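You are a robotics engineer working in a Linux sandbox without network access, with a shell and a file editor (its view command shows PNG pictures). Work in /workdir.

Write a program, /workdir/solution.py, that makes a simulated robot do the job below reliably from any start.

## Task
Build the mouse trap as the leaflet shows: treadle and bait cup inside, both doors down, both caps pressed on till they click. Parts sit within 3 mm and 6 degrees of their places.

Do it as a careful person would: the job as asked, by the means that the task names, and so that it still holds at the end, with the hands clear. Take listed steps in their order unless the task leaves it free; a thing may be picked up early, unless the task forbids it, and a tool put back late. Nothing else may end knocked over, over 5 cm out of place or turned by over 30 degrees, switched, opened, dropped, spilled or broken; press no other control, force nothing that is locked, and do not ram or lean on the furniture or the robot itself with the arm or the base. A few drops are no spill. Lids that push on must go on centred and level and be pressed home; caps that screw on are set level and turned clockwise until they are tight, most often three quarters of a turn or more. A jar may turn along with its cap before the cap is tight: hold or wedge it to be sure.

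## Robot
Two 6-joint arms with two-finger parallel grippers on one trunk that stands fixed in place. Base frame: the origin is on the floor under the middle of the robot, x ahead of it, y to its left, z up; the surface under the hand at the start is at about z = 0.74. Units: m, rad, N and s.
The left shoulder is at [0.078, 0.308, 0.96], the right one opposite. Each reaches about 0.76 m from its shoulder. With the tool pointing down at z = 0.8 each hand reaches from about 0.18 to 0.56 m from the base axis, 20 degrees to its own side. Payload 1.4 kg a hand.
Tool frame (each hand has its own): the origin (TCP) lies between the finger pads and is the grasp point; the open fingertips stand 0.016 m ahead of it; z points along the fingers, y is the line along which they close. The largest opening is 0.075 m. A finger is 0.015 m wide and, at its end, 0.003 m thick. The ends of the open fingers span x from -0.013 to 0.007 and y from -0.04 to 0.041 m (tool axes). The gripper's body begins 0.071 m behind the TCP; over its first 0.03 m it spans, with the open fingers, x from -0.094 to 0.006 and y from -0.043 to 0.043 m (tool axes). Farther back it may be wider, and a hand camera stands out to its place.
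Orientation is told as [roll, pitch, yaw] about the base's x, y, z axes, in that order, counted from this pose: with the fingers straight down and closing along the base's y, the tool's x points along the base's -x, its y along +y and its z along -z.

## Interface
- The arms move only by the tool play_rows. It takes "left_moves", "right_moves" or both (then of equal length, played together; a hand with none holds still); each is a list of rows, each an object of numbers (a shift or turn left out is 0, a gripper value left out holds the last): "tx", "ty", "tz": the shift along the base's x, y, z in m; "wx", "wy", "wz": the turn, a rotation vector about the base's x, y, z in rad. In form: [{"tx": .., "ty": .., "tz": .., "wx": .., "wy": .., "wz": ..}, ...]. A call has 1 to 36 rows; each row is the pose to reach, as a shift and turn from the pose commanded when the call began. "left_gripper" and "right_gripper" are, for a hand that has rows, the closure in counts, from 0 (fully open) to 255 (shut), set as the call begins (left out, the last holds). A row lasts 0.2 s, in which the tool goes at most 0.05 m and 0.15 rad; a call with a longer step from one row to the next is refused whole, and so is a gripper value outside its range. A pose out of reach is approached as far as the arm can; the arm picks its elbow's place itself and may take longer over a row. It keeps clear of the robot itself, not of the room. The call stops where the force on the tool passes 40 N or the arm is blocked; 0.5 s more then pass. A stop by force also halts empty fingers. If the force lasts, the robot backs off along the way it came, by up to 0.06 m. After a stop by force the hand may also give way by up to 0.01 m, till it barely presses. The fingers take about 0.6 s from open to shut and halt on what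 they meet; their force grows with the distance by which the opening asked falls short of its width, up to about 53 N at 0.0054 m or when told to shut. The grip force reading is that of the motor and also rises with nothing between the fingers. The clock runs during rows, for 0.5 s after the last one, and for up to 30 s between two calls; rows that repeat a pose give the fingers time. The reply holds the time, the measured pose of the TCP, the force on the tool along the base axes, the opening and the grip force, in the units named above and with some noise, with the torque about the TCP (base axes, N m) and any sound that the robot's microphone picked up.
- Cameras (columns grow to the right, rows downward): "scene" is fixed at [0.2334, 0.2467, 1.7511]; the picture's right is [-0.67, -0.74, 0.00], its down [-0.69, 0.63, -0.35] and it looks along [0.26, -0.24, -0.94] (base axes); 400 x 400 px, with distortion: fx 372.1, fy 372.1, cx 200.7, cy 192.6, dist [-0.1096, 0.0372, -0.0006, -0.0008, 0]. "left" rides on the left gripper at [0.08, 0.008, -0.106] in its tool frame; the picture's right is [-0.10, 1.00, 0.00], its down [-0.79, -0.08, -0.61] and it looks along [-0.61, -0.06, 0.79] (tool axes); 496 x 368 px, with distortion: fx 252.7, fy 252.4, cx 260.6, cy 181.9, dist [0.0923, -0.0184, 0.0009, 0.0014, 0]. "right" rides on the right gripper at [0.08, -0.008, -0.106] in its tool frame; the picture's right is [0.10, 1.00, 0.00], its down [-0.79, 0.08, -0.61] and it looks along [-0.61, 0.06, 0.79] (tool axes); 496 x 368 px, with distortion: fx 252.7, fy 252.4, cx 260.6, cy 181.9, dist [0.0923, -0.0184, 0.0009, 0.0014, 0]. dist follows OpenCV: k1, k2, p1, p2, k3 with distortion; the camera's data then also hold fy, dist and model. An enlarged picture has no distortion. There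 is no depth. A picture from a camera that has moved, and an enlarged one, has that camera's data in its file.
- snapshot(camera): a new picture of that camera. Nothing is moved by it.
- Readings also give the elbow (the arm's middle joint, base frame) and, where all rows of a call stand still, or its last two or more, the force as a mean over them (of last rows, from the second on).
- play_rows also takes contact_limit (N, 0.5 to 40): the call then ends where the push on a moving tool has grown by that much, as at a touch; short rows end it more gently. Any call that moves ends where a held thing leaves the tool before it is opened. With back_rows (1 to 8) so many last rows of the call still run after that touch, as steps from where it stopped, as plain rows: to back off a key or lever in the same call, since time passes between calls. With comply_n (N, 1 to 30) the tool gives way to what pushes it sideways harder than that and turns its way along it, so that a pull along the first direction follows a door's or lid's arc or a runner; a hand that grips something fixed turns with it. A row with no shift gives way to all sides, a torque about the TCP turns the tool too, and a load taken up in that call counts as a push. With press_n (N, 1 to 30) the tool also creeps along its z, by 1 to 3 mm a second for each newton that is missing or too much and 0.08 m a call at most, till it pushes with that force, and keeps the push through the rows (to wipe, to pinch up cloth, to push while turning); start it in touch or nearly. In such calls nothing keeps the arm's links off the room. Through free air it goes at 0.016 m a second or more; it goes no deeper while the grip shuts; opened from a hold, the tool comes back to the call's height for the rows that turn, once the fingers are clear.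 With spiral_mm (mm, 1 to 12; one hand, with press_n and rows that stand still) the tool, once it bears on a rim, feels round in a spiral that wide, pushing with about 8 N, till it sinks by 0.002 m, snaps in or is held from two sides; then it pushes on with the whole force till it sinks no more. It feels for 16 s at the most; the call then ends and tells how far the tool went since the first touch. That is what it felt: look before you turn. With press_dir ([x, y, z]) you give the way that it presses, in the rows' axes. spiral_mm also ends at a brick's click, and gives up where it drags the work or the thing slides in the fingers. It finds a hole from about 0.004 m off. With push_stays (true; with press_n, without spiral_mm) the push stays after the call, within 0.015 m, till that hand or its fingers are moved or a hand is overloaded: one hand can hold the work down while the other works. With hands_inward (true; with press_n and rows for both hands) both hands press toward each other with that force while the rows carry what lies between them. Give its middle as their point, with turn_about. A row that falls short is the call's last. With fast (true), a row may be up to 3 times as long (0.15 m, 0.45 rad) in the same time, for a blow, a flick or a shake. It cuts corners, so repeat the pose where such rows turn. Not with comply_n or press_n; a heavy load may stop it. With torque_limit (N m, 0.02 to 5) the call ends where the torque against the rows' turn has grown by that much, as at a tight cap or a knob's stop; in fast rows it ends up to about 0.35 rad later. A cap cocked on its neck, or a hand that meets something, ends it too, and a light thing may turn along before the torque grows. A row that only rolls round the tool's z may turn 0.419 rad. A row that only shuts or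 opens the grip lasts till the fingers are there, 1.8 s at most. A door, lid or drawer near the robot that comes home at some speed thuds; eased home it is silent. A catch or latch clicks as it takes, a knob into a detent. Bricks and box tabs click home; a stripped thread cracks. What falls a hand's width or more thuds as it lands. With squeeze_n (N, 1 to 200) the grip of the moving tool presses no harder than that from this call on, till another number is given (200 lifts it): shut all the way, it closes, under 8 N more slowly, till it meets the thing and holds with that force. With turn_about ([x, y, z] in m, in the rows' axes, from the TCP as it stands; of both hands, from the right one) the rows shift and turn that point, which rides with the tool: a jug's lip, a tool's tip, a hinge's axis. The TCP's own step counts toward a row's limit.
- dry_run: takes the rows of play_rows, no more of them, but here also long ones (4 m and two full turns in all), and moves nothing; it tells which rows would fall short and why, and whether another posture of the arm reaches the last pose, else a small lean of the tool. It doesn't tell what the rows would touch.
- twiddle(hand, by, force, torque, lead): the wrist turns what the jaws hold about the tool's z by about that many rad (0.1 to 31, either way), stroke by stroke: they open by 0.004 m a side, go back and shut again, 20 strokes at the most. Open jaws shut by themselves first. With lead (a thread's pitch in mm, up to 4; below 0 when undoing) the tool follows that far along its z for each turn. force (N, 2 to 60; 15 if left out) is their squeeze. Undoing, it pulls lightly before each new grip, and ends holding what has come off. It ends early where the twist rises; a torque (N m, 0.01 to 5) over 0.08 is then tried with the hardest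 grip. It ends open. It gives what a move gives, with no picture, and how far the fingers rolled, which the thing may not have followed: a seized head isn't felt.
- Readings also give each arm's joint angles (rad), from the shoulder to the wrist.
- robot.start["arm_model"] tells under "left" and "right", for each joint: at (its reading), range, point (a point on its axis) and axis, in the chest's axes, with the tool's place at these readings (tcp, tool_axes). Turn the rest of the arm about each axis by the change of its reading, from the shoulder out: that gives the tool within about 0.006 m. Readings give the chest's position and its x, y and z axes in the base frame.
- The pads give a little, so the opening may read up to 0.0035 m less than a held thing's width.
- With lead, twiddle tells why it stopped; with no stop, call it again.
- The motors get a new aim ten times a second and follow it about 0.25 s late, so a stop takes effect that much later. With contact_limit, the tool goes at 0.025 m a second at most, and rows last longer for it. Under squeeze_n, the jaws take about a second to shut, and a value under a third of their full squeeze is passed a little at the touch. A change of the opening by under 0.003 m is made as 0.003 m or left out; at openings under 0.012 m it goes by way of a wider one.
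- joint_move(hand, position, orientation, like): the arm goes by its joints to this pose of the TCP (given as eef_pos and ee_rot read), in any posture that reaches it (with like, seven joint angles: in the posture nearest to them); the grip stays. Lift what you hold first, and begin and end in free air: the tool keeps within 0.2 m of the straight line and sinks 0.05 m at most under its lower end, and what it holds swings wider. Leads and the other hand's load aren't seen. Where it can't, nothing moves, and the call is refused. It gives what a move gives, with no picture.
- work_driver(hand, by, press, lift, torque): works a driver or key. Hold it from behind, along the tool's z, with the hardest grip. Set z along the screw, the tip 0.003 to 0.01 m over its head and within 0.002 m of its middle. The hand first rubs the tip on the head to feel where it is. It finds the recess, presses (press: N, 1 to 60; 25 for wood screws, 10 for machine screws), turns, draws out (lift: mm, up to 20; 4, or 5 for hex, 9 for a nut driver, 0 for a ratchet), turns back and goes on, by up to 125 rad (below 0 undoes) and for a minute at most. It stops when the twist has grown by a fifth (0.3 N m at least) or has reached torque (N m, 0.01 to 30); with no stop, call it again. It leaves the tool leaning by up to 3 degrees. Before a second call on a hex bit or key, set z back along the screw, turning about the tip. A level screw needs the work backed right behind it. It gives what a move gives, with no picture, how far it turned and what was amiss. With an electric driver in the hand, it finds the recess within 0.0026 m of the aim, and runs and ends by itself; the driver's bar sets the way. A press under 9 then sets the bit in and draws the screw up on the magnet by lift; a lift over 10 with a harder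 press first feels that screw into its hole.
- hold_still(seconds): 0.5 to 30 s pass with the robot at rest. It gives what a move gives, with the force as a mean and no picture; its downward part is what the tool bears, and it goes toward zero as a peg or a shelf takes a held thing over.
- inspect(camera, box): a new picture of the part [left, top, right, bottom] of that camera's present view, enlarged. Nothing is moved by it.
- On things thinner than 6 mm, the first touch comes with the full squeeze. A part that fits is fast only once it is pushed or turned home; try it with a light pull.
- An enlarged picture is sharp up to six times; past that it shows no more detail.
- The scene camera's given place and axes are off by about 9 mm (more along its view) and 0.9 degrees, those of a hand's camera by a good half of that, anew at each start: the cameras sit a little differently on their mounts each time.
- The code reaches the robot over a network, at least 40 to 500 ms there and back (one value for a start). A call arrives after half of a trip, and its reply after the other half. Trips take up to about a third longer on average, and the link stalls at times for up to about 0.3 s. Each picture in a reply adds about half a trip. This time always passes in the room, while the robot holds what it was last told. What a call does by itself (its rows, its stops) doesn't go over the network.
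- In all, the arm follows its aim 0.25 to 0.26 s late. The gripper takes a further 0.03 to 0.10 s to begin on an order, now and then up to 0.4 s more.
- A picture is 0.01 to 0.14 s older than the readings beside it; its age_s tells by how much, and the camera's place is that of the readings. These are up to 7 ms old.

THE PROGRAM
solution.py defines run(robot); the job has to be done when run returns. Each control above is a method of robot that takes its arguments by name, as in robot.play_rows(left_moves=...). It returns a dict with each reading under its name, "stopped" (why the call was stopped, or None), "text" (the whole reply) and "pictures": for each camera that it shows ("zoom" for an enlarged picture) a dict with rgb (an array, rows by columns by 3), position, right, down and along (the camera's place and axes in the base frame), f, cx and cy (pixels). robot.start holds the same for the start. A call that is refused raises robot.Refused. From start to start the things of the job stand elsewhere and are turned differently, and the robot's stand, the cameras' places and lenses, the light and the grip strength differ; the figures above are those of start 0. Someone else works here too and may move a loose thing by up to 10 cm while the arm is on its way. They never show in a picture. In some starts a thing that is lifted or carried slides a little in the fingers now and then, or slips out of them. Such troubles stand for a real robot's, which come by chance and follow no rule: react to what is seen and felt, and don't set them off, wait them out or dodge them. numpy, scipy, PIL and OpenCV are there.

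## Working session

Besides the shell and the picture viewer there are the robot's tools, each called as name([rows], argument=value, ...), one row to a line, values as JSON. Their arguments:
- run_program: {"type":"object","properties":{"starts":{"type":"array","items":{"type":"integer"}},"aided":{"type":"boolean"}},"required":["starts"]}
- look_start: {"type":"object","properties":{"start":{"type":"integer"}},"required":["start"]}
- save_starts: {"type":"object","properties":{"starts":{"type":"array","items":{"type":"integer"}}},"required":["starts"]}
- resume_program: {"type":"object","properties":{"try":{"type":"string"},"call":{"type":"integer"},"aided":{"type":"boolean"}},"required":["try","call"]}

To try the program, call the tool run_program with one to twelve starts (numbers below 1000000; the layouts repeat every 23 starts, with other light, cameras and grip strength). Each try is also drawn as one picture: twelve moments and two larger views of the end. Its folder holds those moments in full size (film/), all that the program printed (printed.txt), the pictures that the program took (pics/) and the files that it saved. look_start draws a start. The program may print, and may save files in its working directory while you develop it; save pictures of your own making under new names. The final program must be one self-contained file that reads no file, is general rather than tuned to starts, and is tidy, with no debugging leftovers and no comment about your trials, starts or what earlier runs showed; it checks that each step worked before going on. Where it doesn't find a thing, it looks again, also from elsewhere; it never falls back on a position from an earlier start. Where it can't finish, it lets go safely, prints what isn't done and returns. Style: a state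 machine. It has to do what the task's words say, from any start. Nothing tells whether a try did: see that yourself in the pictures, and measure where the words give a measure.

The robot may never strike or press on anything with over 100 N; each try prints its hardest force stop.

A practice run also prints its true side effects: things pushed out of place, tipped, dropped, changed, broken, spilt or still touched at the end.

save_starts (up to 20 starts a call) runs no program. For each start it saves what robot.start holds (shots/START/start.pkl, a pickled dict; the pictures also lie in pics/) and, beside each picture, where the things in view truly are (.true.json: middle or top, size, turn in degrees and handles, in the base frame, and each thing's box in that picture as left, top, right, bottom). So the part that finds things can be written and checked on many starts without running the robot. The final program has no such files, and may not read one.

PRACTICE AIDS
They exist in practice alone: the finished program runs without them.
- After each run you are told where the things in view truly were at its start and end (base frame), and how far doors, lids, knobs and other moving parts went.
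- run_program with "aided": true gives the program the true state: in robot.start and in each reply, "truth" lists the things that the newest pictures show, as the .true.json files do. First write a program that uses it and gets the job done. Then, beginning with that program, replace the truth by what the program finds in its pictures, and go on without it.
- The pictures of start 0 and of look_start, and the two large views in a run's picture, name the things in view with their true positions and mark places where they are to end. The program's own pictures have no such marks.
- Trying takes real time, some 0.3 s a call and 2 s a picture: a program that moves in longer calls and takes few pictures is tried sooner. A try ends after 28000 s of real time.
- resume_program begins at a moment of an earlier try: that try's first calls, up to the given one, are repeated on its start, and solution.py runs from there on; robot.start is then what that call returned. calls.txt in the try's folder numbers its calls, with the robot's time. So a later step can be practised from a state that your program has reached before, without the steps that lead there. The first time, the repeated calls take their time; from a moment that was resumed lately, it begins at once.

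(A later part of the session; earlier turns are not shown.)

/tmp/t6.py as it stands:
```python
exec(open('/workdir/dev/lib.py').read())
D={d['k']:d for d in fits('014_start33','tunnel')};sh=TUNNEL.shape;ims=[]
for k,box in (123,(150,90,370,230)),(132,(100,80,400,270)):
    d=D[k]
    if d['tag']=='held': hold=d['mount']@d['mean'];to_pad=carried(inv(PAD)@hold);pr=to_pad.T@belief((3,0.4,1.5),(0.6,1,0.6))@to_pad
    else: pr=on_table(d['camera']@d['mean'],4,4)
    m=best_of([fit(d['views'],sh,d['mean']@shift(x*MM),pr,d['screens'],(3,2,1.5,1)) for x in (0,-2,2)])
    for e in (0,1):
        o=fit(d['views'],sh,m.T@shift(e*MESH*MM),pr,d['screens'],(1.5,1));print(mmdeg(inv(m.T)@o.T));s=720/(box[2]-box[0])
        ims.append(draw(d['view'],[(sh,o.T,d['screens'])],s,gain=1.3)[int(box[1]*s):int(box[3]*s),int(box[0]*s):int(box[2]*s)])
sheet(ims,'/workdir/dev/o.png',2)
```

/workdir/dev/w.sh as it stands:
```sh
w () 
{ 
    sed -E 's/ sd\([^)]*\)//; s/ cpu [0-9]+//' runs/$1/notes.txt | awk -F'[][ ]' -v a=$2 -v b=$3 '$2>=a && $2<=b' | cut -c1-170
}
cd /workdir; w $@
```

```bash
cd /workdir; cat src/e_kinds.py; cat dev/hook.py dev/trace.py dev/t12.py dev/wl.py
```

```text
# ---------------------------------------------------------------- the things of the job

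LEANS = (-36, -15, 0, 12, 24, 36, 46, 54, 62)
HALF_TURN, UNHOOKED = turn(2, np.pi), 3


class Grip:
    """A way to hold a spot of that width. G is the tool's pose in the thing's frame; cost tells how awkward it is.

    after is the grip that it becomes when the closing fingers turn the thing into line with them.
    """

    def __init__(self, G, width, cost=0.0, after=None):
        self.G, self.width, self.cost, self.after = G, width, cost, after or self


def grips(point, yaws, width, cost=0.0, leans=LEANS):
    """Grips from above. point is (x, y, height of the fingertips); lengths in mm, angles in degrees."""
    found = []
    for yaw in yaws:
        for lean in leans:
            G = tool_pose(np.array(point) * MM, yaw * DEG, lean * DEG) @ inv(PAD)
            tips = apply(G, gripper_shape(0).corners[0])[:, 2].min()
            found.append(Grip(shift(z=point[2] * MM - tips) @ G, width * MM, cost + ((lean - 8) / 40) ** 2))
    return found


def skewed(straight, tilts=(), twists=(), follows=1.0):
    """These grips and, for more reach, the same tilted sideways or twisted about the upright by so many degrees.

    The closing fingers take the thing along by all of a twist, and by the share follows of a tilt.
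    """
    found = list(straight)
    for grip in straight:
        frame = flat(*(grip.G @ PAD)[:3, 3], np.arctan2(-grip.G[0, 1], grip.G[1, 1]))
        for (axis, angle), sign in product([(0, tilt) for tilt in tilts] + [(2, twist) for twist in twists], (-1, 1)):
            G, left = (frame @ turn(axis, share * sign * angle * DEG) @ inv(frame) @ grip.G for share in (1, 1 - follows))
            after = grip if axis or follows == 1 else Grip(left, grip.width + 3 * MM) if follows else None
            found.append(Grip(G, grip.width, grip.cost + 0.8 + angle / 30, after))
    return found


def pinched(kind, T):
    """Grips from above on a fallen thing, each across an axis that is about level."""
    up, found = T[2, :3], []
    for point, axis, width in kind.pinches:
        axis = unit(np.cross(Z, up)) if kind.round and axis is Y and abs(up[2]) < 0.97 else axis
        for y in (axis, -axis) if abs(axis @ up) < 0.6 else ():
            x = unit(np.cross(y, up))
            for lean in (-36, -31, -24, -12, 5, 24, 36, 43, 49):
                G = pose(np.c_[x, y, np.cross(x, y)], np.array(point) * MM) @ tool_pose((0, 0, 0), 0, lean * DEG) @ inv(PAD)
                sunk = max(TABLE_Z + 1.5 * MM - lowest(gripper_shape((width + 20) * MM, False), T @ G), 0)
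                if sunk < 8 * MM:
                    found.append(Grip(shift(*sunk * up) @ G, width * MM, 80 * sunk + 2 * (axis @ up) ** 2))
    return found


def fingertip(tool):
    """The lowest corner of the shut fingers' ends."""
    return min(apply(tool, np.vstack(gripper_shape(0).corners[0:8:4])), key=lambda corner: corner[2])


def touches(kind, T):
    """Grips of no width, to drag a thing: the shut fingertips are hooked over its far edge, or only set on its top."""
    found = []

    def free(point):
        return kind.shape.distance(apply(inv(T), [point]))[0] > 2.5 * MM

    for top in apply(T, np.array(kind.tops) * MM) + kind.round * kind.shape.high[0] * Z:
        hooked = free(top)
        for yaw, lean, roll in product(range(-160, 161, 20), (0, 20, 40, 55, 66), (-85, -45, 0, 45, 85)):
            tool = tool_pose((0, 0, 0), yaw * DEG, lean * DEG) @ turn(2, roll * DEG)
            if ((lean or not roll) and lean - abs(roll) / 3 < 42 and free(top + 4 * MM * Z)
                    and not (hooked and (lean > 60 or free(top - 0.012 * tool[:3, 2] * [1, 1, 0])))):
                cost = lean / 60 + abs(roll) / 150 + UNHOOKED * (not hooked)
                found.append(Grip(inv(T) @ shift(*(top - fingertip(tool))) @ tool, 0, cost))
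    return found


@lru_cache(maxsize=None)
def snug(shape, grip, way):
    """The least opening at which the gripper comes off a thing that it holds by this grip, going that way."""
    poses = [shift(*np.multiply(way, distance)) @ grip.G for distance in (0, 0.007, 0.016)]
    for opening in np.arange(grip.width + 2 * MM, OPEN, 3 * MM) if grip.width else [0]:
        if all(apart(gripper_shape(opening), G, shape, np.eye(4), -0.5 * MM) for G in poses):
            return opening - 2 * MM
    return np.inf


class Look:
    """Redness, blueness and lightness against the table's, their spread, and the solids that have this colour.

    A highlight takes the colour up to the share gloss of the way to white.
    """

    def __init__(self, colour, spread, gloss=0.0, solids=slice(None)):
        self.colour, self.spread, self.gloss, self.solids = np.float32(colour), np.float32(spread), gloss, solids


class Kind:
    """A sort of thing. It is the same folds times in a turn, and its origin rests that many mm above the table.

    holds are its grips when it stands. pinches, each a point, an axis and a width in mm, serve when it has fallen.
    tops are spots by which it can be dragged; a round thing has its middle there.
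    """

    def __init__(self, name, shape, folds=1, look=None, holds=(), pinches=(), tops=(), rest=0.0, squeeze=200, berth=4.0):
        self.name, self.shape, self.folds, self.look = name, shape, folds, look
        self.grips, self.pinches, self.tops = holds, pinches, tops
        self.rest, self.squeeze, self.berth = TABLE_Z + rest * MM, squeeze, berth * MM
        self.turns, self.round = turn(2, np.arange(folds) * 2 * np.pi / folds), folds > 2
        self.patch = shape.corners[look.solids] if look else None

    def stands(self, T):
        return T[2, 2] > 0.985 and abs(T[2, 3] - self.rest) < 5 * MM

    def levelled(self, T):
        return flat(*T[:2, 3], self.rest, yaw_of(T))

    def at_rest(self, T):
        """A measured pose without the errors that the table rules out."""
        if self.stands(T):
            return self.levelled(T)
        return laid(self.shape, T) if lowest(self.shape, T) < TABLE_Z + 3 * MM else T

    def like(self, T, other):
        """Pose T in the like turn that is nearest to another pose."""
        return min(T @ self.turns, key=lambda turned: gap(turned, other)[1])


FRAME = Kind("robot's frame", frame_shape(), berth=11)
RACK = Kind("door rack", rack_shape())
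LEAFLET = Kind("leaflet", leaflet_shape(), 1, Look((-0.2, 0.22, 0.6), (0.06, 0.1, 0.25), 0, slice(1)), berth=15)
BOARD = Kind("board", board_shape(), 1, Look((-0.08, -0.03, 0.44), (0.06, 0.09, 0.15), 0.5, slice(1)),
             [grip for y in (-POST_Y, POST_Y) for grip in grips((0, y, 42), range(0, 360, 30), 6, 0, (5, 30, 50))],
             rest=BOARD_TOP, berth=2.5)
DOOR = Kind("door", door_shape(), 2, Look((0.72, 0.1, -0.15), (0.2, 0.2, 0.35), 0.4, slice(1, 2)),
            grips((0, 0, 86), [90], 12, 0.9) + grips((0, 0, 89.7), [0], 39.2),
            [((0, 0, 99), Y, 39.2), ((0, 0, 76), Y, 62), ((0, 0, 50), Y, 62)],
            list(product((-1, 1), (-18, 18), (15, 65))), rest=6)
GUIDE = Kind("guide", guide_shape(), 2, Look((-0.8, -0.13, -0.5), (0.13, 0.15, 0.3), 0.8),
             skewed(grips((0, 0, 57), [90], 16) + grips((0, -22, 57), [90], 16, 0.5, LEANS[-3:]), [12], [25, 40]),
             [((0, -31.3, 40), Y, 10.2), ((0, 31.3, 40), Y, 10.2), ((0, 0, 68), X, 16)],
             list(product((-8, 8), (-22, 22), [68])))
TREADLE = Kind("treadle", treadle_shape(), 1, Look((-0.09, -0.7, 0.3), (0.1, 0.22, 0.3), 0.4, slice(2)),
               skewed(grips((1, 0, 10), [0, 180], 4) + grips((1, 0, 17), [0, 180], 4, 0.3, LEANS[-3:]), [], [25])
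               + grips((1, 0, 10), [90, 270], 22, 0.3) + grips((1, 0, 17), [90, 270], 22, 0.6, LEANS[-3:]),
               [((0, 0, 4.7), X, 52), ((0, 0, 4.7), Y, 38)])
CUP = Kind("cup", cup_shape(), 24, Look((-0.5, 0.7, -0.4), (0.16, 0.18, 0.35), 0.4),
           grips((0, 0, 10), [0], 24), [((0, 0, 14), Y, 24), ((0, 0, 12), Z, 24)], [(0, 0, 12)], squeeze=20)
TUNNEL = Kind("tunnel", tunnel_shape(), 2, Look((-0.19, 0.19, 0.04), (0.07, 0.08, 0.2), 0.3),
              skewed([grip for x in (-52, -35, -18, 18, 35) for grip in grips((x, 0, 36), [0], 56, (x / 60) ** 2)],
                     [9, 17], follows=0.5),
              [((x, 0, 35), Y, 56) for x in (-50, 0, 50)],
              [(a * x, b * y, TUNNEL_TOP) for x, y in ((50, 36), (40, 19)) for a in (-1, 1) for b in (-1, 1)])
HANDLE = Kind("handle", handle_shape(), 2, Look((-0.25, 0.26, 0.25), (0.07, 0.09, 0.25), 1, slice(1)),
              skewed(grips((0, 0, 21), [90], 12.9), [20, 35, 50], [25], follows=0) + grips((0, 0, 13), [0], 47.9, 0.6),
              [((0, 0, 22), Y, 47.9), ((0, 0, 32), Z, 12.9), ((0, -33, 1.5), X, 18), ((0, 33, 1.5), X, 18)])
CAP = Kind("cap", cap_shape(), 24, Look((-0.17, 0.19, -0.8), (0.08, 0.1, 0.3), 0.3),
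           grips((0, 0, 2.5), [0], 15), [((0, 0, 11), Y, 15), ((0, 0, 5), Y, 15), ((0, 0, 8), Z, 16)], [(0, 0, 8)])
PARTS = DOOR, GUIDE, TREADLE, CUP, TUNNEL, HANDLE, CAP


class Seat:
    """A part's place on the board, in mm. The part is lined up gate mm above it, just clear of what it meets."""

    def __init__(self, kind, place, gate):
        self.kind, self.T, self.gate = kind, shift(*np.array(place) * MM), gate * MM

    def takes(self, local):
        """Whether a part at this pose on the board sits in the seat."""
        middle = shift(*self.kind.shape.points.mean(0))
        distance, angle = gap(local @ middle, self.kind.like(self.T, local) @ middle)
        return distance < 3 * MM and (np.arccos(min(local[2, 2], 1)) if self.kind.round else angle) < 5 * DEG


LEAFLET_STEPS = ([Seat(TREADLE, (FORK_X - AXLE_X, 0, 0), 12.5), Seat(CUP, (RING_X, 0, 0), 10.5)]
                 + [Seat(GUIDE, (x, 0, 0), 14.5) for x in (-GUIDE_X, GUIDE_X)]
                 + [Seat(TUNNEL, (0, 0, 0), GUIDE_TOP + 3.5)]
                 + [Seat(DOOR, (x, 0, 0), GUIDE_TOP + 3.5) for x in (-GUIDE_X, GUIDE_X)]
                 + [Seat(HANDLE, (0, 0, TUNNEL_TOP), POST_TOP - TUNNEL_TOP + 3.5)]
                 + [Seat(CAP, (0, y, TUNNEL_TOP + PLATE_TOP), 13.5) for y in (-POST_Y, POST_Y)])
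TRAP = Kind("trap", joined([(BOARD.shape, np.eye(4))] + [(seat.kind.shape, seat.T) for seat in LEAFLET_STEPS]), berth=8)


class Thing:
    """A thing at world pose T. stand is the rack that holds it, and quality tells how well it last fitted."""

    def __init__(self, kind, T):
        self.kind, self.shape, self.T, self.stand, self.quality = kind, kind.shape, T, None, 0.0

    def fallen(self):
        return self.T[2, 2] < 0.87

# ======================================================== development hook (not part of the final program)
import pickle as _pk, os as _os, time as _tm, traceback as _tb
np.set_printoptions(precision=4, suppress=True, linewidth=200)
class _Rec:
    def __init__(s, robot):
        s._r = robot; s.start = robot.start; s.Refused = robot.Refused; s.n = 0; s.truth = robot.start.get('truth')
        s.f = open('log.pks', 'wb'); s._put('start', {}, robot.start)
    def _put(s, name, k, r):
        if isinstance(r, dict):
            r = dict(r); r['pictures'] = {c: {**p, 'rgb': cv2.imencode('.png', p['rgb'], [cv2.IMWRITE_PNG_COMPRESSION, 1])[1].tobytes()} for c, p in r.get('pictures', {}).items()}
        _pk.dump((name, k, r), s.f); s.f.flush()
    def __getattr__(s, name):
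        def call(**k):
            s.n += 1; _G['n'] = s.n
            try: r = getattr(s._r, name)(**k)
            except s.Refused as e:
                s._put(name, k, 'refused: ' + str(e)); note('REFUSED', name, e); raise
            s._put(name, k, r)
            if r.get('truth'): s.truth = r['truth']
            if 'time' in r: _G['t'] = r['time']
            if r.get('stopped'): note('STOP', r['stopped'][:110])
            extra = {a: b for a, b in r.items() if not a.startswith(('left_', 'right_', 'chest', 'stop', 'time', 'text', 'pictures', 'truth')) and 'times; it has' not in a and 'joints allow' not in a and a != 'taken'}
            if extra: note('EXTRA', str(extra)[:300])
            return r
        return call
_G = {'n': 0, 't': 0, 'f': None, 'k': 0}
def note(*a):
    if _G['f'] is None: _G['f'] = open('notes.txt', 'w')
    print('[%d %.0fs]' % (_G['n'], _G['t']), *a, file=_G['f'], flush=True)
def mmdeg(T):
    d = log6(T) if np.ndim(T) == 2 else T
    return '(%.2f %.2f %.2f | %.2f %.2f %.2f)' % (*(d[:3] / MM), *(d[3:] / DEG))
_run = run
def run(robot):
    t0 = _tm.process_time()
    try: _run(robot if isinstance(robot, _Rec) or type(robot).__name__ == "Replay" else _Rec(robot))
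    except Exception:
        note(_tb.format_exc()); print(_tb.format_exc()[-600:])
    print('calls', _G['n'], 'cpu %.0f' % (_tm.process_time() - t0))

# ---- tracing
import functools as _ft
_G['shots'] = []; _G['truth'] = {}
def _draw(view, shape, T, screens, T0=None):
    im = np.ascontiguousarray(np.clip(view.rgb[:, :, ::-1] * 1.4, 0, 255).astype(np.uint8))
    i, X_, uv, n, _ = outline(view, shape, T, screens)
    for p, m in zip(uv, n):
        t = np.array([-m[1], m[0]]) * 0.7
        cv2.line(im, tuple(np.rint((p - t) * 16).astype(int).tolist()), tuple(np.rint((p + t) * 16).astype(int).tolist()), (255, 0, 255), 1, cv2.LINE_AA, 4)
    return np.ascontiguousarray(im[::-1, ::-1])
_fit = fit
def fit(views, shape, T, prior, screens=(), widths=(4, 2.5, 1.5, 1), mean=None):
    m = _fit(views, shape, T, prior, screens, widths, mean)
    m.dbg = (views, shape, screens, T if mean is None else mean); _G['last'] = m
    return m
_best = best_of
def best_of(ms):
    m = _best(ms); _G['last'] = m; _G['all'] = ms
    return m
def _shot(tag):
    m = _G.get('last')
    if m is None: return ''
    views, shape, screens, mean = m.dbg
    _os.makedirs('ov', exist_ok=True); _G['k'] += 1
    im = _draw(views[0], shape, m.T, screens)
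    cv2.putText(im, '%d c%d %s q%.2f' % (_G['k'], _G['n'], tag, m.quality), (4, 16), 0, 0.5, (0, 255, 255), 1, cv2.LINE_AA)
    cv2.imwrite('ov/%03d.jpg' % _G['k'], im, [cv2.IMWRITE_JPEG_QUALITY, 88])
    sd = np.sqrt(np.diag(np.linalg.inv(m.information)))
    return '#%d q%.2f n%d d%s sd(%.1f %.1f %.1f|%.1f %.1f %.1f)' % (_G['k'], m.quality, m.count, mmdeg(inv(mean) @ m.T), *(sd[:3] / MM), *(sd[3:] / DEG))
def _wrap(cls, name, after):
    f = getattr(cls, name)
    @_ft.wraps(f)
    def g(self, *a, **k):
        r = f(self, *a, **k); after(self, r, *a, **k); return r
    setattr(cls, name, g)
def _truth(job_robot, kind, T):
    c = [t for t in (job_robot.truth or []) if t['name'].split()[-1] == kind.name]
    if not c: return ''
    p = apply(T, kind.shape.middle)
    t = min(c, key=lambda t: np.hypot(*(p[:2] - t['centre'][:2]))); f = 360 / kind.folds
    return ' truth%s yaw%.0f' % (np.round((p - t['centre']) / MM, 1), (yaw_of(T) / DEG - t['yaw'] + f / 2) % f - f / 2)
_wrap(Eyes, 'measure_fingers', lambda s, r, h: note(' fingers', _shot('fingers')))
_wrap(Eyes, 'measure_board', lambda s, r, h, *a, **k: note(' board', _shot('board'), 'FAIL' if r is None else _truth(s.robot, BOARD, r)))
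_wrap(Eyes, 'measure_loose', lambda s, r, h, th, *a: th.kind is BOARD or note(' loose', _shot('loose'), 'FAIL' if r is None else _truth(s.robot, th.kind, r)))
_wrap(Eyes, 'measure_held', lambda s, r, h: note(' held', _shot('held'), 'w%.1f' % (h.width / MM), _truth(s.robot, h.load.kind, h.tool() @ h.hold)))
_wrap(Eyes, 'sees_seated', lambda s, r, h, seat, local: note(' built', seat.kind.name, _shot('built'), 'ok' if r else 'FAIL'))
_wrap(Weave, 'fit', lambda s, r, *a: _G.update(last=r))
_wrap(Eyes, 'find_board', lambda s, r, *a: note(' scene board', r and _truth(s.robot, BOARD, s.world.board.T)))
_wrap(Eyes, 'take_stock', lambda s, r, *a: note(' stock', [t.kind.name + _truth(s.robot, t.kind, t.T) for t in s.world.of(*PARTS)], 'missing', [k.name for k in s.world.missing()]))
_wrap(World, 'forget', lambda s, r, th: note(' forget', th.kind.name))
_wrap(Hand, 'settle', lambda s, r, T, via=(): note(' settle', mmdeg(np.r_[s.tool()[:3, 3] - T[:3, 3], log6(inv(T) @ s.tool())[3:]]), 'looks', s.looks))
_wrap(Hand, 'descend', lambda s, r, T: note(' descend %.1f' % (r / MM), mmdeg(np.r_[s.tool()[:3, 3] - T[:3, 3], log6(inv(T) @ s.tool())[3:]]), 'lags', _G['lags'][-8:], 'F', s.force))
_wrap(Hand, 'press', lambda s, r, T, f: note(' press', f, mmdeg(np.r_[s.tool()[:3, 3] - T[:3, 3], log6(inv(T) @ s.tool())[3:]]), 'F', s.force, s.heard))
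_G['lags'] = []
_wrap(Hand, 'play', lambda s, r, *a, **k: _G['lags'].append(round(float(s.tool()[2, 3] - s.aimed()[2, 3]) / MM, 1)))
_wrap(Hand, 'grip', lambda s, r, w, *a: note(' grip %.1f -> %.1f' % (w / MM, s.width / MM)))
_rd = Hand.read
def _read(s, reply):
    _rd(s, reply); s.force = reply.get(s.name + '_ft_force')
Hand.read = _read
_wrap(Job, 'sight_goal', lambda s, r, **k: note('  off', mmdeg(inv(s.goal) @ s.place.hand.tool() @ s.place.hand.hold), 'side %.2f up %.2f' % tuple(np.array(s.off_goal()) / MM), 'F', s.place.hand.force))
def _mv(s, r):
    if r: note('MOVE', r[0].thing.kind.name, r[0].hand.name, 'lean %.0f' % (np.arccos(-r[0].grip.G[2, 2]) / DEG), 'w%.0f' % (r[0].grip.width / MM), 'cost %.1f %.1f' % (r[0].cost, r[1].cost), r[0].T[:2, 3], '->', 'seat' if r[1].seat else r[1].T[:2, 3])
_wrap(Planner, 'next_move', _mv)
def _state(name):
    f = getattr(Job, name)
    @_ft.wraps(f)
    def g(self):
        note(name.upper(), 'cpu %.0f' % _tm.process_time()); _G['state'] = name
        try: return f(self)
        except Trouble as t: note('TROUBLE', t); raise
    setattr(Job, name, g)
import re as _re, inspect as _ins
for _n, _f in list(vars(Job).items()):
    if callable(_f) and _f.__code__.co_argcount == 1 and not hasattr(_f, '__wrapped__') and _n not in ('run', 'off_goal', 'astray') and not _ins.isgeneratorfunction(_f): _state(_n)

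def _hunt(s, r, near, likely=()):
    _os.makedirs('hunts', exist_ok=True); _G['h'] = _G.get('h', 0) + 1
    js = sorted(_G['js'], key=lambda j: -j[0]); _G['js'] = []
    ims = []
    for v in s.views:
        T = js[0][2] if js else None
        im = _draw(v, s.kind.shape, T, s.screens) if T is not None else v.rgb[::-1, ::-1, ::-1].copy()
        c = v.size - v.pixels(apply(v.at, apply(T, s.kind.shape.middle) if r is not None else np.r_[near[:2], 0.76])); h = 250 if r is not None else 480
        ims.append(cv2.resize(window(im, c - h, c + h), (500, 500), interpolation=cv2.INTER_AREA))
    cv2.imwrite('hunts/%d.jpg' % _G['h'], np.hstack(ims))
    _pk.dump(dict(kind=s.kind.name, near=near, likely=likely, T=r, table=(t := s.sights[0].table).cells, things=[(th.kind.name, th.T) for th in _G['job'].world.things[1:]], built=[(st.kind.name, T) for st, T in _G['job'].world.built.items()],
        sights=[dict(png=cv2.imencode('.png', g.view.rgb)[1].tobytes(), blind=cv2.imencode('.png', g.view.blind)[1].tobytes(), f=g.view.f, centre=g.view.centre, camera=g.camera) for g in s.sights]), open('hunts/%d.pkl' % _G['h'], 'wb'))
    note(' HUNTED', _G['h'], s.kind.name, [(round(float(j[0])), round(float(j[1]), 2)) for j in js[:4]], 'NONE' if r is None else 'at %s up %s low %.1f' % (r[:3, 3].round(3), r[2, :3].round(2), (lowest(s.kind.shape, r) - TABLE_Z) / MM) + _truth(_G['job'].robot, s.kind, r))
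_G['js'] = []
_wrap(Hunt, 'judged', lambda s, r, T: _G['js'].append(r))
_wrap(Hunt, 'search', _hunt)
_wrap(Job, '__init__', lambda s, r, robot: _G.update(job=s))
# offline planner with drops: t12.py KIND N layouts...
exec(open('/workdir/dev/wl.py').read())
kindname,N=sys.argv[1],int(sys.argv[2]);S=[int(a) for a in sys.argv[3:]] or range(23)
def stable(kind):
    hull=ConvexHull(kind.shape.hull);com=kind.shape.skin.mean(0);out=[]
    eq=np.unique(hull.equations.round(3),axis=0)
    for e in eq:
        foot=com-(e[:3]@com+e[3])*e[:3]
        if (hull.equations[:,:3]@foot+hull.equations[:,3]).max()<3e-4:
            P=kind.shape.hull[np.abs(kind.shape.hull@e[:3]+e[3])<6e-4];P=P-P.mean(0);sv=np.linalg.svd(P)[1] if len(P)>2 else [0,0]
            if sv[1]/np.sqrt(len(P))>0.0019: out.append(-e[:3])
    return out
def rest_pose(kind,xy,rng,W,up=None):
    ups=[u for u in stable(kind) if u[2]<0.9] if kind is not DOOR else [DOOR_LYING[2,:3]]
    if kind is TUNNEL: ups=[Z]
    if kind is GUIDE: ups=[X]
    up=ups[rng.integers(len(ups))] if up is None else up
    R=turn(2,rng.uniform(0,7))@pose(Rotation.align_vectors([Z],[up])[0].as_matrix())
    for r in np.arange(0,0.2,0.004):
        for a in rng.uniform(0,7,6):
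            T=laid(kind.shape,shift(xy[0]+r*np.cos(a),xy[1]+r*np.sin(a))@R@shift(*-kind.shape.middle))
            if all(apart(kind.shape,T,o.shape,o.T,0.5*MM) for o in W.things) and min(v.min() for v in W.table.inside(apply(T,kind.shape.hull)))>0.005 and apart(kind.shape,T,TRAP.shape,W.board.T,0.5*MM): return T
def topple(kind,T):
    if kind is DOOR: return T
    R=toppled(kind.shape,T);com=kind.shape.skin.mean(0);R=shift(*(apply(T,com)-apply(R,com))[:2])@R
    return kind.levelled(R) if R[2,2]>0.95 else R
def step(W,hands,P,cal,drop=None):
    for x in hands: x.q=REST.copy();x.load=None
    mv=P.next_move()
    if not mv: return None
    a,b=mv
    if b.track:
        out=' DRAG:%s%.0f/%d%s'%(a.hand.name[0],np.arccos(-(a.T@a.grip.G)[2,2])/DEG,len(b.track),b.track[-1][:2,3].round(2))+'r%.0f'%(np.arcsin((a.T@a.grip.G)[2,1])/DEG);a.thing.T=b.T;return out
    th=a.thing;h=a.hand;o=[x for x in hands if x is not h][0];o.q=W.parking(o.name)
    rt='';h.width=a.opening
    if W.route(h,h.joints(),a.way[-1],o) is None: rt+='!a'
    h.q=a.way[-5]-cal.error(h.name,a.way[-5]);h.load=th;h.hold=inv(a.grip.after.G);h.width=a.grip.width
    way=W.route(h,a.way[-1],b.way[-1],o);low=None
    if way is None: rt+='!b'
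    else:
        low=forward(h.name,W.lowered(h,[*a.upper,*way,*([] if b.seat else b.way[:-6:-1])]))@h.hold
        if not np.isfinite(low).all(): rt+='!nan'
        if W.table.inside(low[:,:3,3])[0].min()<0.01: rt+='!edge'
        if kindname=='none': rt+='h%.0f'%(np.median([lowest(th.shape,T) for T in low])*1000-740)
    out=' %s:%s%.0f%s%s'%(th.kind.name[:3],h.name[0].upper(),np.arccos(-a.grip.G[2,2])/DEG,'(%.1f,%.1f)'%(a.cost,b.cost) if max(a.cost,b.cost)>2.5 else '',rt)
    th.stand=None
    if drop is not None and th.kind.name==kindname and low is not None:
        W.forget(th);T=rest_pose(th.kind,apply(low[drop.integers(len(low))],th.shape.middle),drop,W);W.add(th.kind,T)
        return out+' DROP[%.2f %.2f up%s]'%(*T[:2,3],T[2,:3].round(0).astype(int))
    if b.swung: out+='~%.0f'%(np.arccos(-b.swung.grip.G[2,2])/DEG);b=b.onward
    if b.seat: W.forget(th); W.build_in(b.seat,b.local)
    else:
        out+='>'
        if th is W.board: th.T=b.T;P.board_moves+=1
        else: th.T=topple(th.kind,b.T)
    return out
def clone(W,hands):
    V=copy(W);V.things=[copy(t) for t in W.things];V.built=dict(W.built)
    m={id(a):b for a,b in zip(W.things,V.things)}
    for t in V.things: t.stand=t.stand and m[id(t.stand)]
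    V.board,V.frame=m[id(W.board)],m[id(W.frame)];return V,Planner(V,hands)
def cached(s):
    f=f'/workdir/dev/sv/{s}.{kindname}.state'
    W,hands,P,cal=world(s)
    if os.path.exists(f):
        things,built=pickle.load(open(f,'rb'));W.things=[W.frame];KK={**K,'door rack':RACK}
        for n,T in things:
            if n!='door rack':
                th=W.add(KK[n],T)
                if n=='board': W.board=th
        for k,T in built: W.build_in(LEAFLET_STEPS[k],T)
        return W,hands,P,cal
    while W.open_seats()[0].kind.name!=kindname:
        if not step(W,hands,P,cal): return None
    pickle.dump(([(t.kind.name,t.T) for t in W.things[1:] if t.kind is not RACK or True],[(LEAFLET_STEPS.index(st),T) for st,T in W.built.items()]),open(f,'wb'))
    return W,hands,P,cal
if __name__=='__main__':
  for s in S:
    t0=time.time()
    if kindname=='none':
        W,hands,P,cal=world(s);out='';n=0
        while W.open_seats() and n<25:
            r=step(W,hands,P,cal);n+=1
            if not r: out+=' STUCK';break
            out+=r
        print(s,'%.0fs'%(time.time()-t0),out,flush=True);continue
    c=cached(s)
    if not c: print(s,'no start');continue
    W0,hands,P0,cal=c
    for k in range(N):
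        t0=time.time();W,P=clone(W0,hands);rng=np.random.default_rng(s*100+k);out='';n=0;dropped=False
        which=k%2 if kindname in('door','guide','cap') else 0;nb=len(W.built)
        while W.open_seats() and W.open_seats()[0].kind.name==kindname:
            r=step(W,hands,P,cal,rng if not dropped and len(W.built)-nb==which else None);n+=1
            if not r or n>9:
                out+=' STUCK';pickle.dump(([(t.kind.name,t.T) for t in W.things[1:]],[(LEAFLET_STEPS.index(st),T) for st,T in W.built.items()]),open(f'/workdir/dev/sv/stuck_{kindname}_{s}_{k}.pkl','wb'));break
            dropped|='DROP' in r;out+=r
        print(s,k,'%.0fs'%(time.time()-t0),out,flush=True)
exec(open('/workdir/dev/lib.py').read())
K={k.name:k for k in PARTS+(BOARD,LEAFLET)}
class R: pass
def world(s):
    d=pickle.load(open(f'/workdir/dev/sv/{s}.pkl','rb'));r=R();r.start=d['start'];cal=Calibration(np.eye(4));hands=[Hand(r,n,cal) for n in SIDE]
    for h in hands: h.q=REST.copy()
    W=World();f=f'/workdir/dev/sv/{s}.room'
    if not os.path.exists(f):
        w=View(d['whole']);tb=Table();tb.take_in(w,w.T);v=stitched(d['whole'],d['tiles']);si=Sight(v,v.T,tb);L=si.search(LEAFLET);si.cover(LEAFLET.shape,L);B=si.search(BOARD)
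        tB=truepose([t for t in d['things'] if 'board' in t['name']][0]);T=inv(v.T)@B
        m=fit([v],BOARD.shape,T,belief(15,1),widths=(4,3,2,1.2,1));cam=tB@inv(m.T);tb=Table();tb.take_in(w,cam)
        pickle.dump((tb.cells,Sight(v,cam,tb).search(LEAFLET)),open(f,'wb'))
    cells,L=pickle.load(open(f,'rb'));W.table.include(cells);W.add(LEAFLET,L)
    for t in d['things']:
        k=K.get(t['name'].split()[-1])
        if k and k is not LEAFLET:
            th=W.add(k,truepose(t))
            if k is BOARD: W.board=th
    return W,hands,Planner(W,hands),cal
```

```bash
cd /workdir/dev; sed -i 's#| grep -v -E "'"'"'heard#| grep -v "head pan" | grep -v -E "'"'"'heard#' ev.sh; sed -i "s#runs/\$1/notes.txt |#runs/\$1/notes.txt | grep -v 'head pan' |#" w.sh; sed -i "s/and a != 'taken'}/and a != 'taken' and 'head pan' not in a}/" hook.py; cat ev.sh | head -3 | cut -c1-220; ./ev.sh 034_start67 1 | head -70; cat t6.py; cat lib.py | head -40
```

```text
#!/bin/bash
# ev.sh RUN : events after the first drop or trouble
for f in /workdir/runs/*$1*/notes.txt; do echo "== $f"; grep -E "MOVE|TROUBLE|HUNTED|INJECT|REFUSED|EXTRA|REROUTE|UNJAM|WITHDRAW|GIVE_UP|Error|FAIL" $f | grep -v "head pan" | grep -v -E "'heard': '(snap|thud)'}" | sed -E
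== /workdir/runs/034_start67/notes.txt
[60] MOVE handle right 12 w13 0.2 0.0 [ 0.4481 -0.1536] -> [ 0.425 -0.4 ]
[78] TROUBLE the handle has slipped out of the fingers
[98] board #21 q0.00 n0 FAIL
[110] board #22 q0.00 n0 FAIL
[122] board #23 q0.00 n0 FAIL
[132] HUNTED 1 handle [(344, 0.85), (344, 0.85)] at [ 0.45 -0.239 0.738] up [0. 0. 1.] low -2.1
[132] MOVE handle right 24 w13 0.3 0.2 [ 0.4503 -0.2385] -> [ 0.425 -0.4 ]
[167] MOVE board left 50 w6 2.1 1.5 [0.5423 0.1476] -> [ 0.4 -0.175]
[199] MOVE treadle left 24 w4 0.5 0.2 [0.5719 0.2799] -> [0.4 0.125]
[234] MOVE treadle right 24 w4 0.3 0.3 [0.3979 0.1245] -> seat
[276] MOVE cup right 12 w24 0.0 0.0 [ 0.3867 -0.0012] -> seat
[318] MOVE guide left 24 w16 0.2 0.7 [0.4387 0.3103] -> seat
[388] board #72 q0.00 n0 FAIL
[400] board #73 q0.00 n0 FAIL
[412] board #74 q0.00 n0 FAIL
[422] HUNTED 2 guide [(0, 0.0), (0, 0.0)] NONE
[425] board #75 q0.00 n0 FAIL
[437] board #76 q0.00 n0 FAIL
[449] board #77 q0.00 n0 FAIL
[459] HUNTED 3 guide [(5, 0.37), (5, 0.37)] NONE
[462] board #78 q0.00 n0 FAIL
[474] board #79 q0.00 n0 FAIL
[486] board #80 q0.00 n0 FAIL
[496] HUNTED 4 guide [(0, 0.0), (0, 0.0)] NONE
[499] board #81 q0.00 n0 FAIL
[511] board #82 q0.00 n0 FAIL
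[523] board #83 q0.00 n0 FAIL
[533] HUNTED 5 guide [(0, 0.0), (0, 0.0)] NONE
[587] MOVE guide left 24 w16 0.2 0.7 [0.2911 0.5306] -> seat
[596] loose #86 q0.38 n216 FAIL
[596] WITHDRAW
[597] MOVE guide left 24 w16 0.2 0.7 [0.4697 0.2522] -> seat
[666] board #87 q0.00 n0 FAIL
[678] board #88 q0.00 n0 FAIL
[690] board #89 q0.00 n0 FAIL
[700] HUNTED 6 guide [(0, 0.0), (0, 0.0)] NONE
[703] board #90 q0.00 n0 FAIL
[715] board #91 q0.00 n0 FAIL
[727] board #92 q0.00 n0 FAIL
[737] HUNTED 7 guide [(7, 0.38), (2, 0.36)] NONE
[740] board #93 q0.00 n0 FAIL
[752] board #94 q0.00 n0 FAIL
[764] board #95 q0.00 n0 FAIL
[774] HUNTED 8 guide [(0, 0.0), (0, 0.0)] NONE
[777] board #96 q0.00 n0 FAIL
[789] board #97 q0.00 n0 FAIL
[801] board #98 q0.00 n0 FAIL
[811] HUNTED 9 guide [(0, 0.0), (0, 0.0)] NONE
[872] MOVE guide left 36 w16 0.8 0.8 [0.3062 0.7037] -> seat
[874] EXTRA {'the left forearm leant on something, up to 10 N': ''}
[874] TROUBLE the arm was stopped
[875] EXTRA {'the left forearm leant on something, up to 10 N': ''}
[894] MOVE guide left 46 w16 1.3 1.3 [0.3062 0.7037] -> seat
[897] TROUBLE the arm was stopped
[917] MOVE guide left 38 w16 1.9 0.8 [0.3062 0.7037] -> seat
[920] TROUBLE the arm was stopped
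[940] MOVE guide left 36 w16 2.2 0.8 [0.3062 0.7037] -> seat
[943] TROUBLE the arm was stopped
[963] MOVE guide left 36 w16 2.3 0.8 [0.3062 0.7037] -> seat
[966] TROUBLE the arm was stopped
[986] MOVE guide left 46 w16 1.6 1.6 [0.3062 0.7037] -> seat
[992] TROUBLE the arm was stopped
[1012] MOVE guide left 38 w16 2.0 0.8 [0.3109 0.7014] -> seat
[1015] TROUBLE the arm was stopped
[1035] MOVE guide left 47 w16 2.4 1.3 [0.3109 0.7014] -> seat
[1038] TROUBLE the arm was stopped
[1058] MOVE guide left 47 w16 2.5 1.3 [0.3109 0.7014] -> seat
[1061] TROUBLE the arm was stopped
[1081] MOVE guide left 46 w16 2.8 1.3 [0.3109 0.7014] -> seat
exec(open('/workdir/dev/lib.py').read())
ims=[];S=[int(a) for a in sys.argv[2:]] or range(23);mode=sys.argv[1]
def err(k,T,things):
    c=[(np.hypot(*(T[:2,3]-t['centre'][:2])),t) for t in things if t['name'].split()[-1]==k.name]
    if not c: return 0,0
    d,t=min(c,key=lambda x:x[0]);p=360/k.folds
    return d*1e3,0 if k.round else (yaw_of(T)/DEG-t['yaw']+p/2)%p-p/2
for s in S:
  d=pickle.load(open(f'/workdir/dev/sv/{s}.pkl','rb'))
  tb=Table();w=View(d['whole']);tb.take_in(w,w.T)
  if mode=='scene':
    v=stitched(d['whole'],d['tiles']);cam=v.T
    for n in SIDE: blind_arm(v,cam,n,d['q'][n])
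    v.blind|=silhouette(v,FRAME.corners[:1],inv(cam));VV=[(v,cam,[])]
  else:
    VV=[];L=Sight(w,w.T,tb).search(LEAFLET)
    for n,q,p in d['hands'][::2]:
        v=View(p);v.blind|=cv2.dilate(silhouette(v,gripper_shape(OPEN,False).corners,inv(camera_mount(n))),np.ones((15,15)));VV.append((v,v.T,[Thing(LEAFLET,L)]))
  for v,cam,known in VV:
    t1=time.time();si=Sight(v,cam,tb,known);items=[];doors=[];out=''
    for k in KINDS[len(known):]:
        for j in range(k.count):
            T=si.search(k)
            if T is None: out+=' -%s'%k.name;break
            e=err(k,T,d['things']);bad=e[0]>70 or abs(e[1])>10
            if bad or si.best[0]<0.9 or mode!='scene': out+=' %s %.2f'%(k.name[:3],si.best[0])+(' BAD(%.0f,%.0f)'%e if bad else '')
            si.cover(k.shape,T);items.append((k.shape,inv(cam)@T))
            if k is DOOR: doors.append(T)
        for T in (doors if k is DOOR else []): si.cover(RACK,T)
    print(s,'%.1fs'%(time.time()-t1),out,flush=True)
    im=draw(v,items,flip=mode!='scene',gain=1.2);im[(v.blind if mode=='scene' else v.blind[::-1,::-1])>0]//=2;ims.append(im if mode!='scene' else im[330:900,50:850] if len(S)<5 else cv2.resize(im,None,fx=0.5,fy=0.5,interpolation=cv2.INTER_AREA))
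sheet(ims,'/workdir/dev/o.png',4 if mode!='scene' else 2 if len(S)<5 else 3)
import os
os.environ["OMP_NUM_THREADS"]=os.environ["OPENBLAS_NUM_THREADS"]="1"
import glob
for _f in sorted(glob.glob('/workdir/src/*.py'))+['/workdir/dev/dbg.py']: exec(compile(open(_f).read(),_f,'exec'))
```

```bash
cd /workdir/dev; ./w.sh 034_start67 318 388 | cut -c1-140 | head -30; ./w.sh 034_start67 533 600 | cut -c1-200 | head -50; cat pics.py; cat rp.py | head -40
```

```text
[318 484s] PLAN
[318 484s] MOVE guide left lean 24 w16 cost 0.2 0.7 [0.4387 0.3103] -> seat
[318 484s] APPROACH
[320 496s]  grip 35.0 -> 35.0
[322 498s]  forget guide
[322 498s] PLAN
[322 498s] SURVEY
[334 503s]  stock ['door', 'door', 'guide', 'tunnel', 'cap', 'cap', 'handle'] missing ['guide']
[345 509s]  stock ['door', 'door', 'guide', 'tunnel', 'cap', 'cap', 'handle'] missing ['guide']
[355 509s]  stock ['door', 'door', 'guide', 'tunnel', 'cap', 'cap', 'handle'] missing ['guide']
[358 521s]  stock ['door', 'door', 'guide', 'tunnel', 'cap', 'cap', 'handle'] missing ['guide']
[360 524s]  stock ['door', 'door', 'guide', 'tunnel', 'cap', 'cap', 'handle'] missing ['guide']
[362 531s]  stock ['door', 'door', 'guide', 'tunnel', 'cap', 'cap', 'handle'] missing ['guide']
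[364 534s]  stock ['door', 'door', 'guide', 'tunnel', 'cap', 'cap', 'handle'] missing ['guide']
[367 541s]  stock ['door', 'door', 'guide', 'tunnel', 'cap', 'cap', 'handle'] missing ['guide']
[369 544s]  stock ['door', 'door', 'guide', 'tunnel', 'cap', 'cap', 'handle'] missing ['guide']
[371 549s]  stock ['door', 'door', 'guide', 'tunnel', 'cap', 'cap', 'handle'] missing ['guide']
[373 553s]  stock ['door', 'door', 'guide', 'tunnel', 'cap', 'cap', 'handle'] missing ['guide']
[373 553s] PLAN
[373 553s] HUNT
[388 569s]  board #72 q0.00 n0 d(0.00 0.00 0.00 | 0.00 0.00 0.00) FAIL
[533 739s]  HUNTED 5 guide [(0, 0.0), (0, 0.0), (0, 0.0), (0, 0.0)] NONE
[555 777s] PLAN
[555 777s] SURVEY
[566 784s]  stock ['door', 'door', 'guide', 'tunnel', 'cap', 'cap', 'handle'] missing ['guide']
[577 790s]  stock ['door', 'door', 'guide', 'tunnel', 'cap', 'cap', 'handle'] missing ['guide']
[587 790s]  stock ['door', 'door', 'guide', 'tunnel', 'cap', 'cap', 'handle', 'guide'] missing []
[587 790s] PLAN
[587 790s] MOVE guide left lean 24 w16 cost 0.2 0.7 [0.2911 0.5306] -> seat
[587 790s] APPROACH
[589 812s]  grip 35.0 -> 35.0
[592 815s]  loose #84 q0.55 n289 d(1.29 -3.85 -0.58 | -0.06 0.04 -1.08) 
[592 815s] GRASP
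[593 819s]  settle (-0.38 0.72 0.32 | -0.06 -0.38 -0.54) looks 0
[594 819s]  loose #85 q0.46 n214 d(-5.03 5.77 1.53 | -0.82 0.15 0.54) 
[595 821s]  settle (-0.22 0.27 -0.11 | 0.16 0.39 0.45) looks 1
[596 821s]  loose #86 q0.38 n216 d(0.34 -1.04 0.77 | 0.18 -0.07 -1.45) FAIL
[596 821s] WITHDRAW
[597 824s] PLAN
[597 824s] MOVE guide left lean 24 w16 cost 0.2 0.7 [0.4697 0.2522] -> seat
[597 824s] APPROACH
[598 836s]  grip 35.0 -> 35.0
[600 839s]  forget guide
[600 839s] PLAN
[600 839s] SURVEY
# pics.py RUN call call ... : the raw pictures of these calls (plain snapshots) from the log
import sys,pickle,glob,cv2,numpy as np
run=sorted(glob.glob('/workdir/runs/*'+sys.argv[1]))[-1];want=[int(a) for a in sys.argv[2:]];ims=[]
f=open(run+'/log.pks','rb');n=-1
while want:
    try: name,k,r=pickle.load(f)
    except EOFError: break
    n+=1
    if n>=want[0] and isinstance(r,dict) and r.get('pictures'):
        want.pop(0)
        for c,p in r['pictures'].items():
            im=cv2.imdecode(np.frombuffer(p['rgb'],np.uint8),1)[...,::-1];im=cv2.resize(im,(496,369));im=np.ascontiguousarray(im)
            cv2.putText(im,f'{n} {name} {c} {r.get("time",0):.0f}s',(4,14),0,0.5,(255,255,255),2);ims.append(im)
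while len(ims)%3: ims.append(ims[0]*0)
cv2.imwrite('/workdir/dev/o.png',np.vstack([np.hstack(ims[k:k+3]) for k in range(0,len(ims),3)]))
"""replay: python dev/rp.py RUN  -> RUN/fits.pkl with the inputs of every traced fit"""
import os,sys,pickle,glob
os.environ["OMP_NUM_THREADS"]=os.environ["OPENBLAS_NUM_THREADS"]="1"
_run_dir=sorted(glob.glob('/workdir/runs/*'+sys.argv[1]))[-1]
os.makedirs('/tmp/rp',exist_ok=True);os.chdir('/tmp/rp')
exec(compile(open(_run_dir+'/solution.py').read(),_run_dir+'/solution.py','exec'))
def _records():
    f=open(_run_dir+'/log.pks','rb')
    while True:
        try: name,k,r=pickle.load(f)
        except Exception: return
        if isinstance(r,dict):
            for p in r.get('pictures',{}).values(): p['rgb']=cv2.imdecode(np.frombuffer(p['rgb'],np.uint8),1)
        yield name,k,r
class _End(BaseException): pass
class Replay:
    class Refused(Exception): pass
    def __init__(s): s.it=_records();s.start=next(s.it)[2];s.truth=s.start.get('truth')
    def __getattr__(s,name):
        def call(**k):
            rec=next(s.it,None)
            if rec is None or rec[0]!=name or _G['n']>=_last: raise _End
            _G['n']+=1;r=rec[2]
            if isinstance(r,str): raise s.Refused(r)
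            if r.get('truth'): s.truth=r['truth']
            if 'time' in r: _G['t']=r['time']
            return r
        return call
_last=int(sys.argv[2]) if len(sys.argv)>2 else 1e9
_out=[];_shot0=_shot;_job=[]
_init=Job.__init__
def _i(s,r): _job.append(s);_init(s,r)
Job.__init__=_i
def _shot(tag):
    r=_shot0(tag);m=_G.get('last');j=_job[0]
    if m is not None and tag in('held','loose','built'):
        views,shape,screens,mean=m.dbg;h=j.pick.hand
        kind=[k.name for k in PARTS if k.shape is shape]
        def ref(s):
            for k in PARTS+(BOARD,RACK,LEAFLET):
```

```bash
cd /workdir/dev; python pics.py 034_start67 322 324 358 592 596 862
```

```text
(no output)
```

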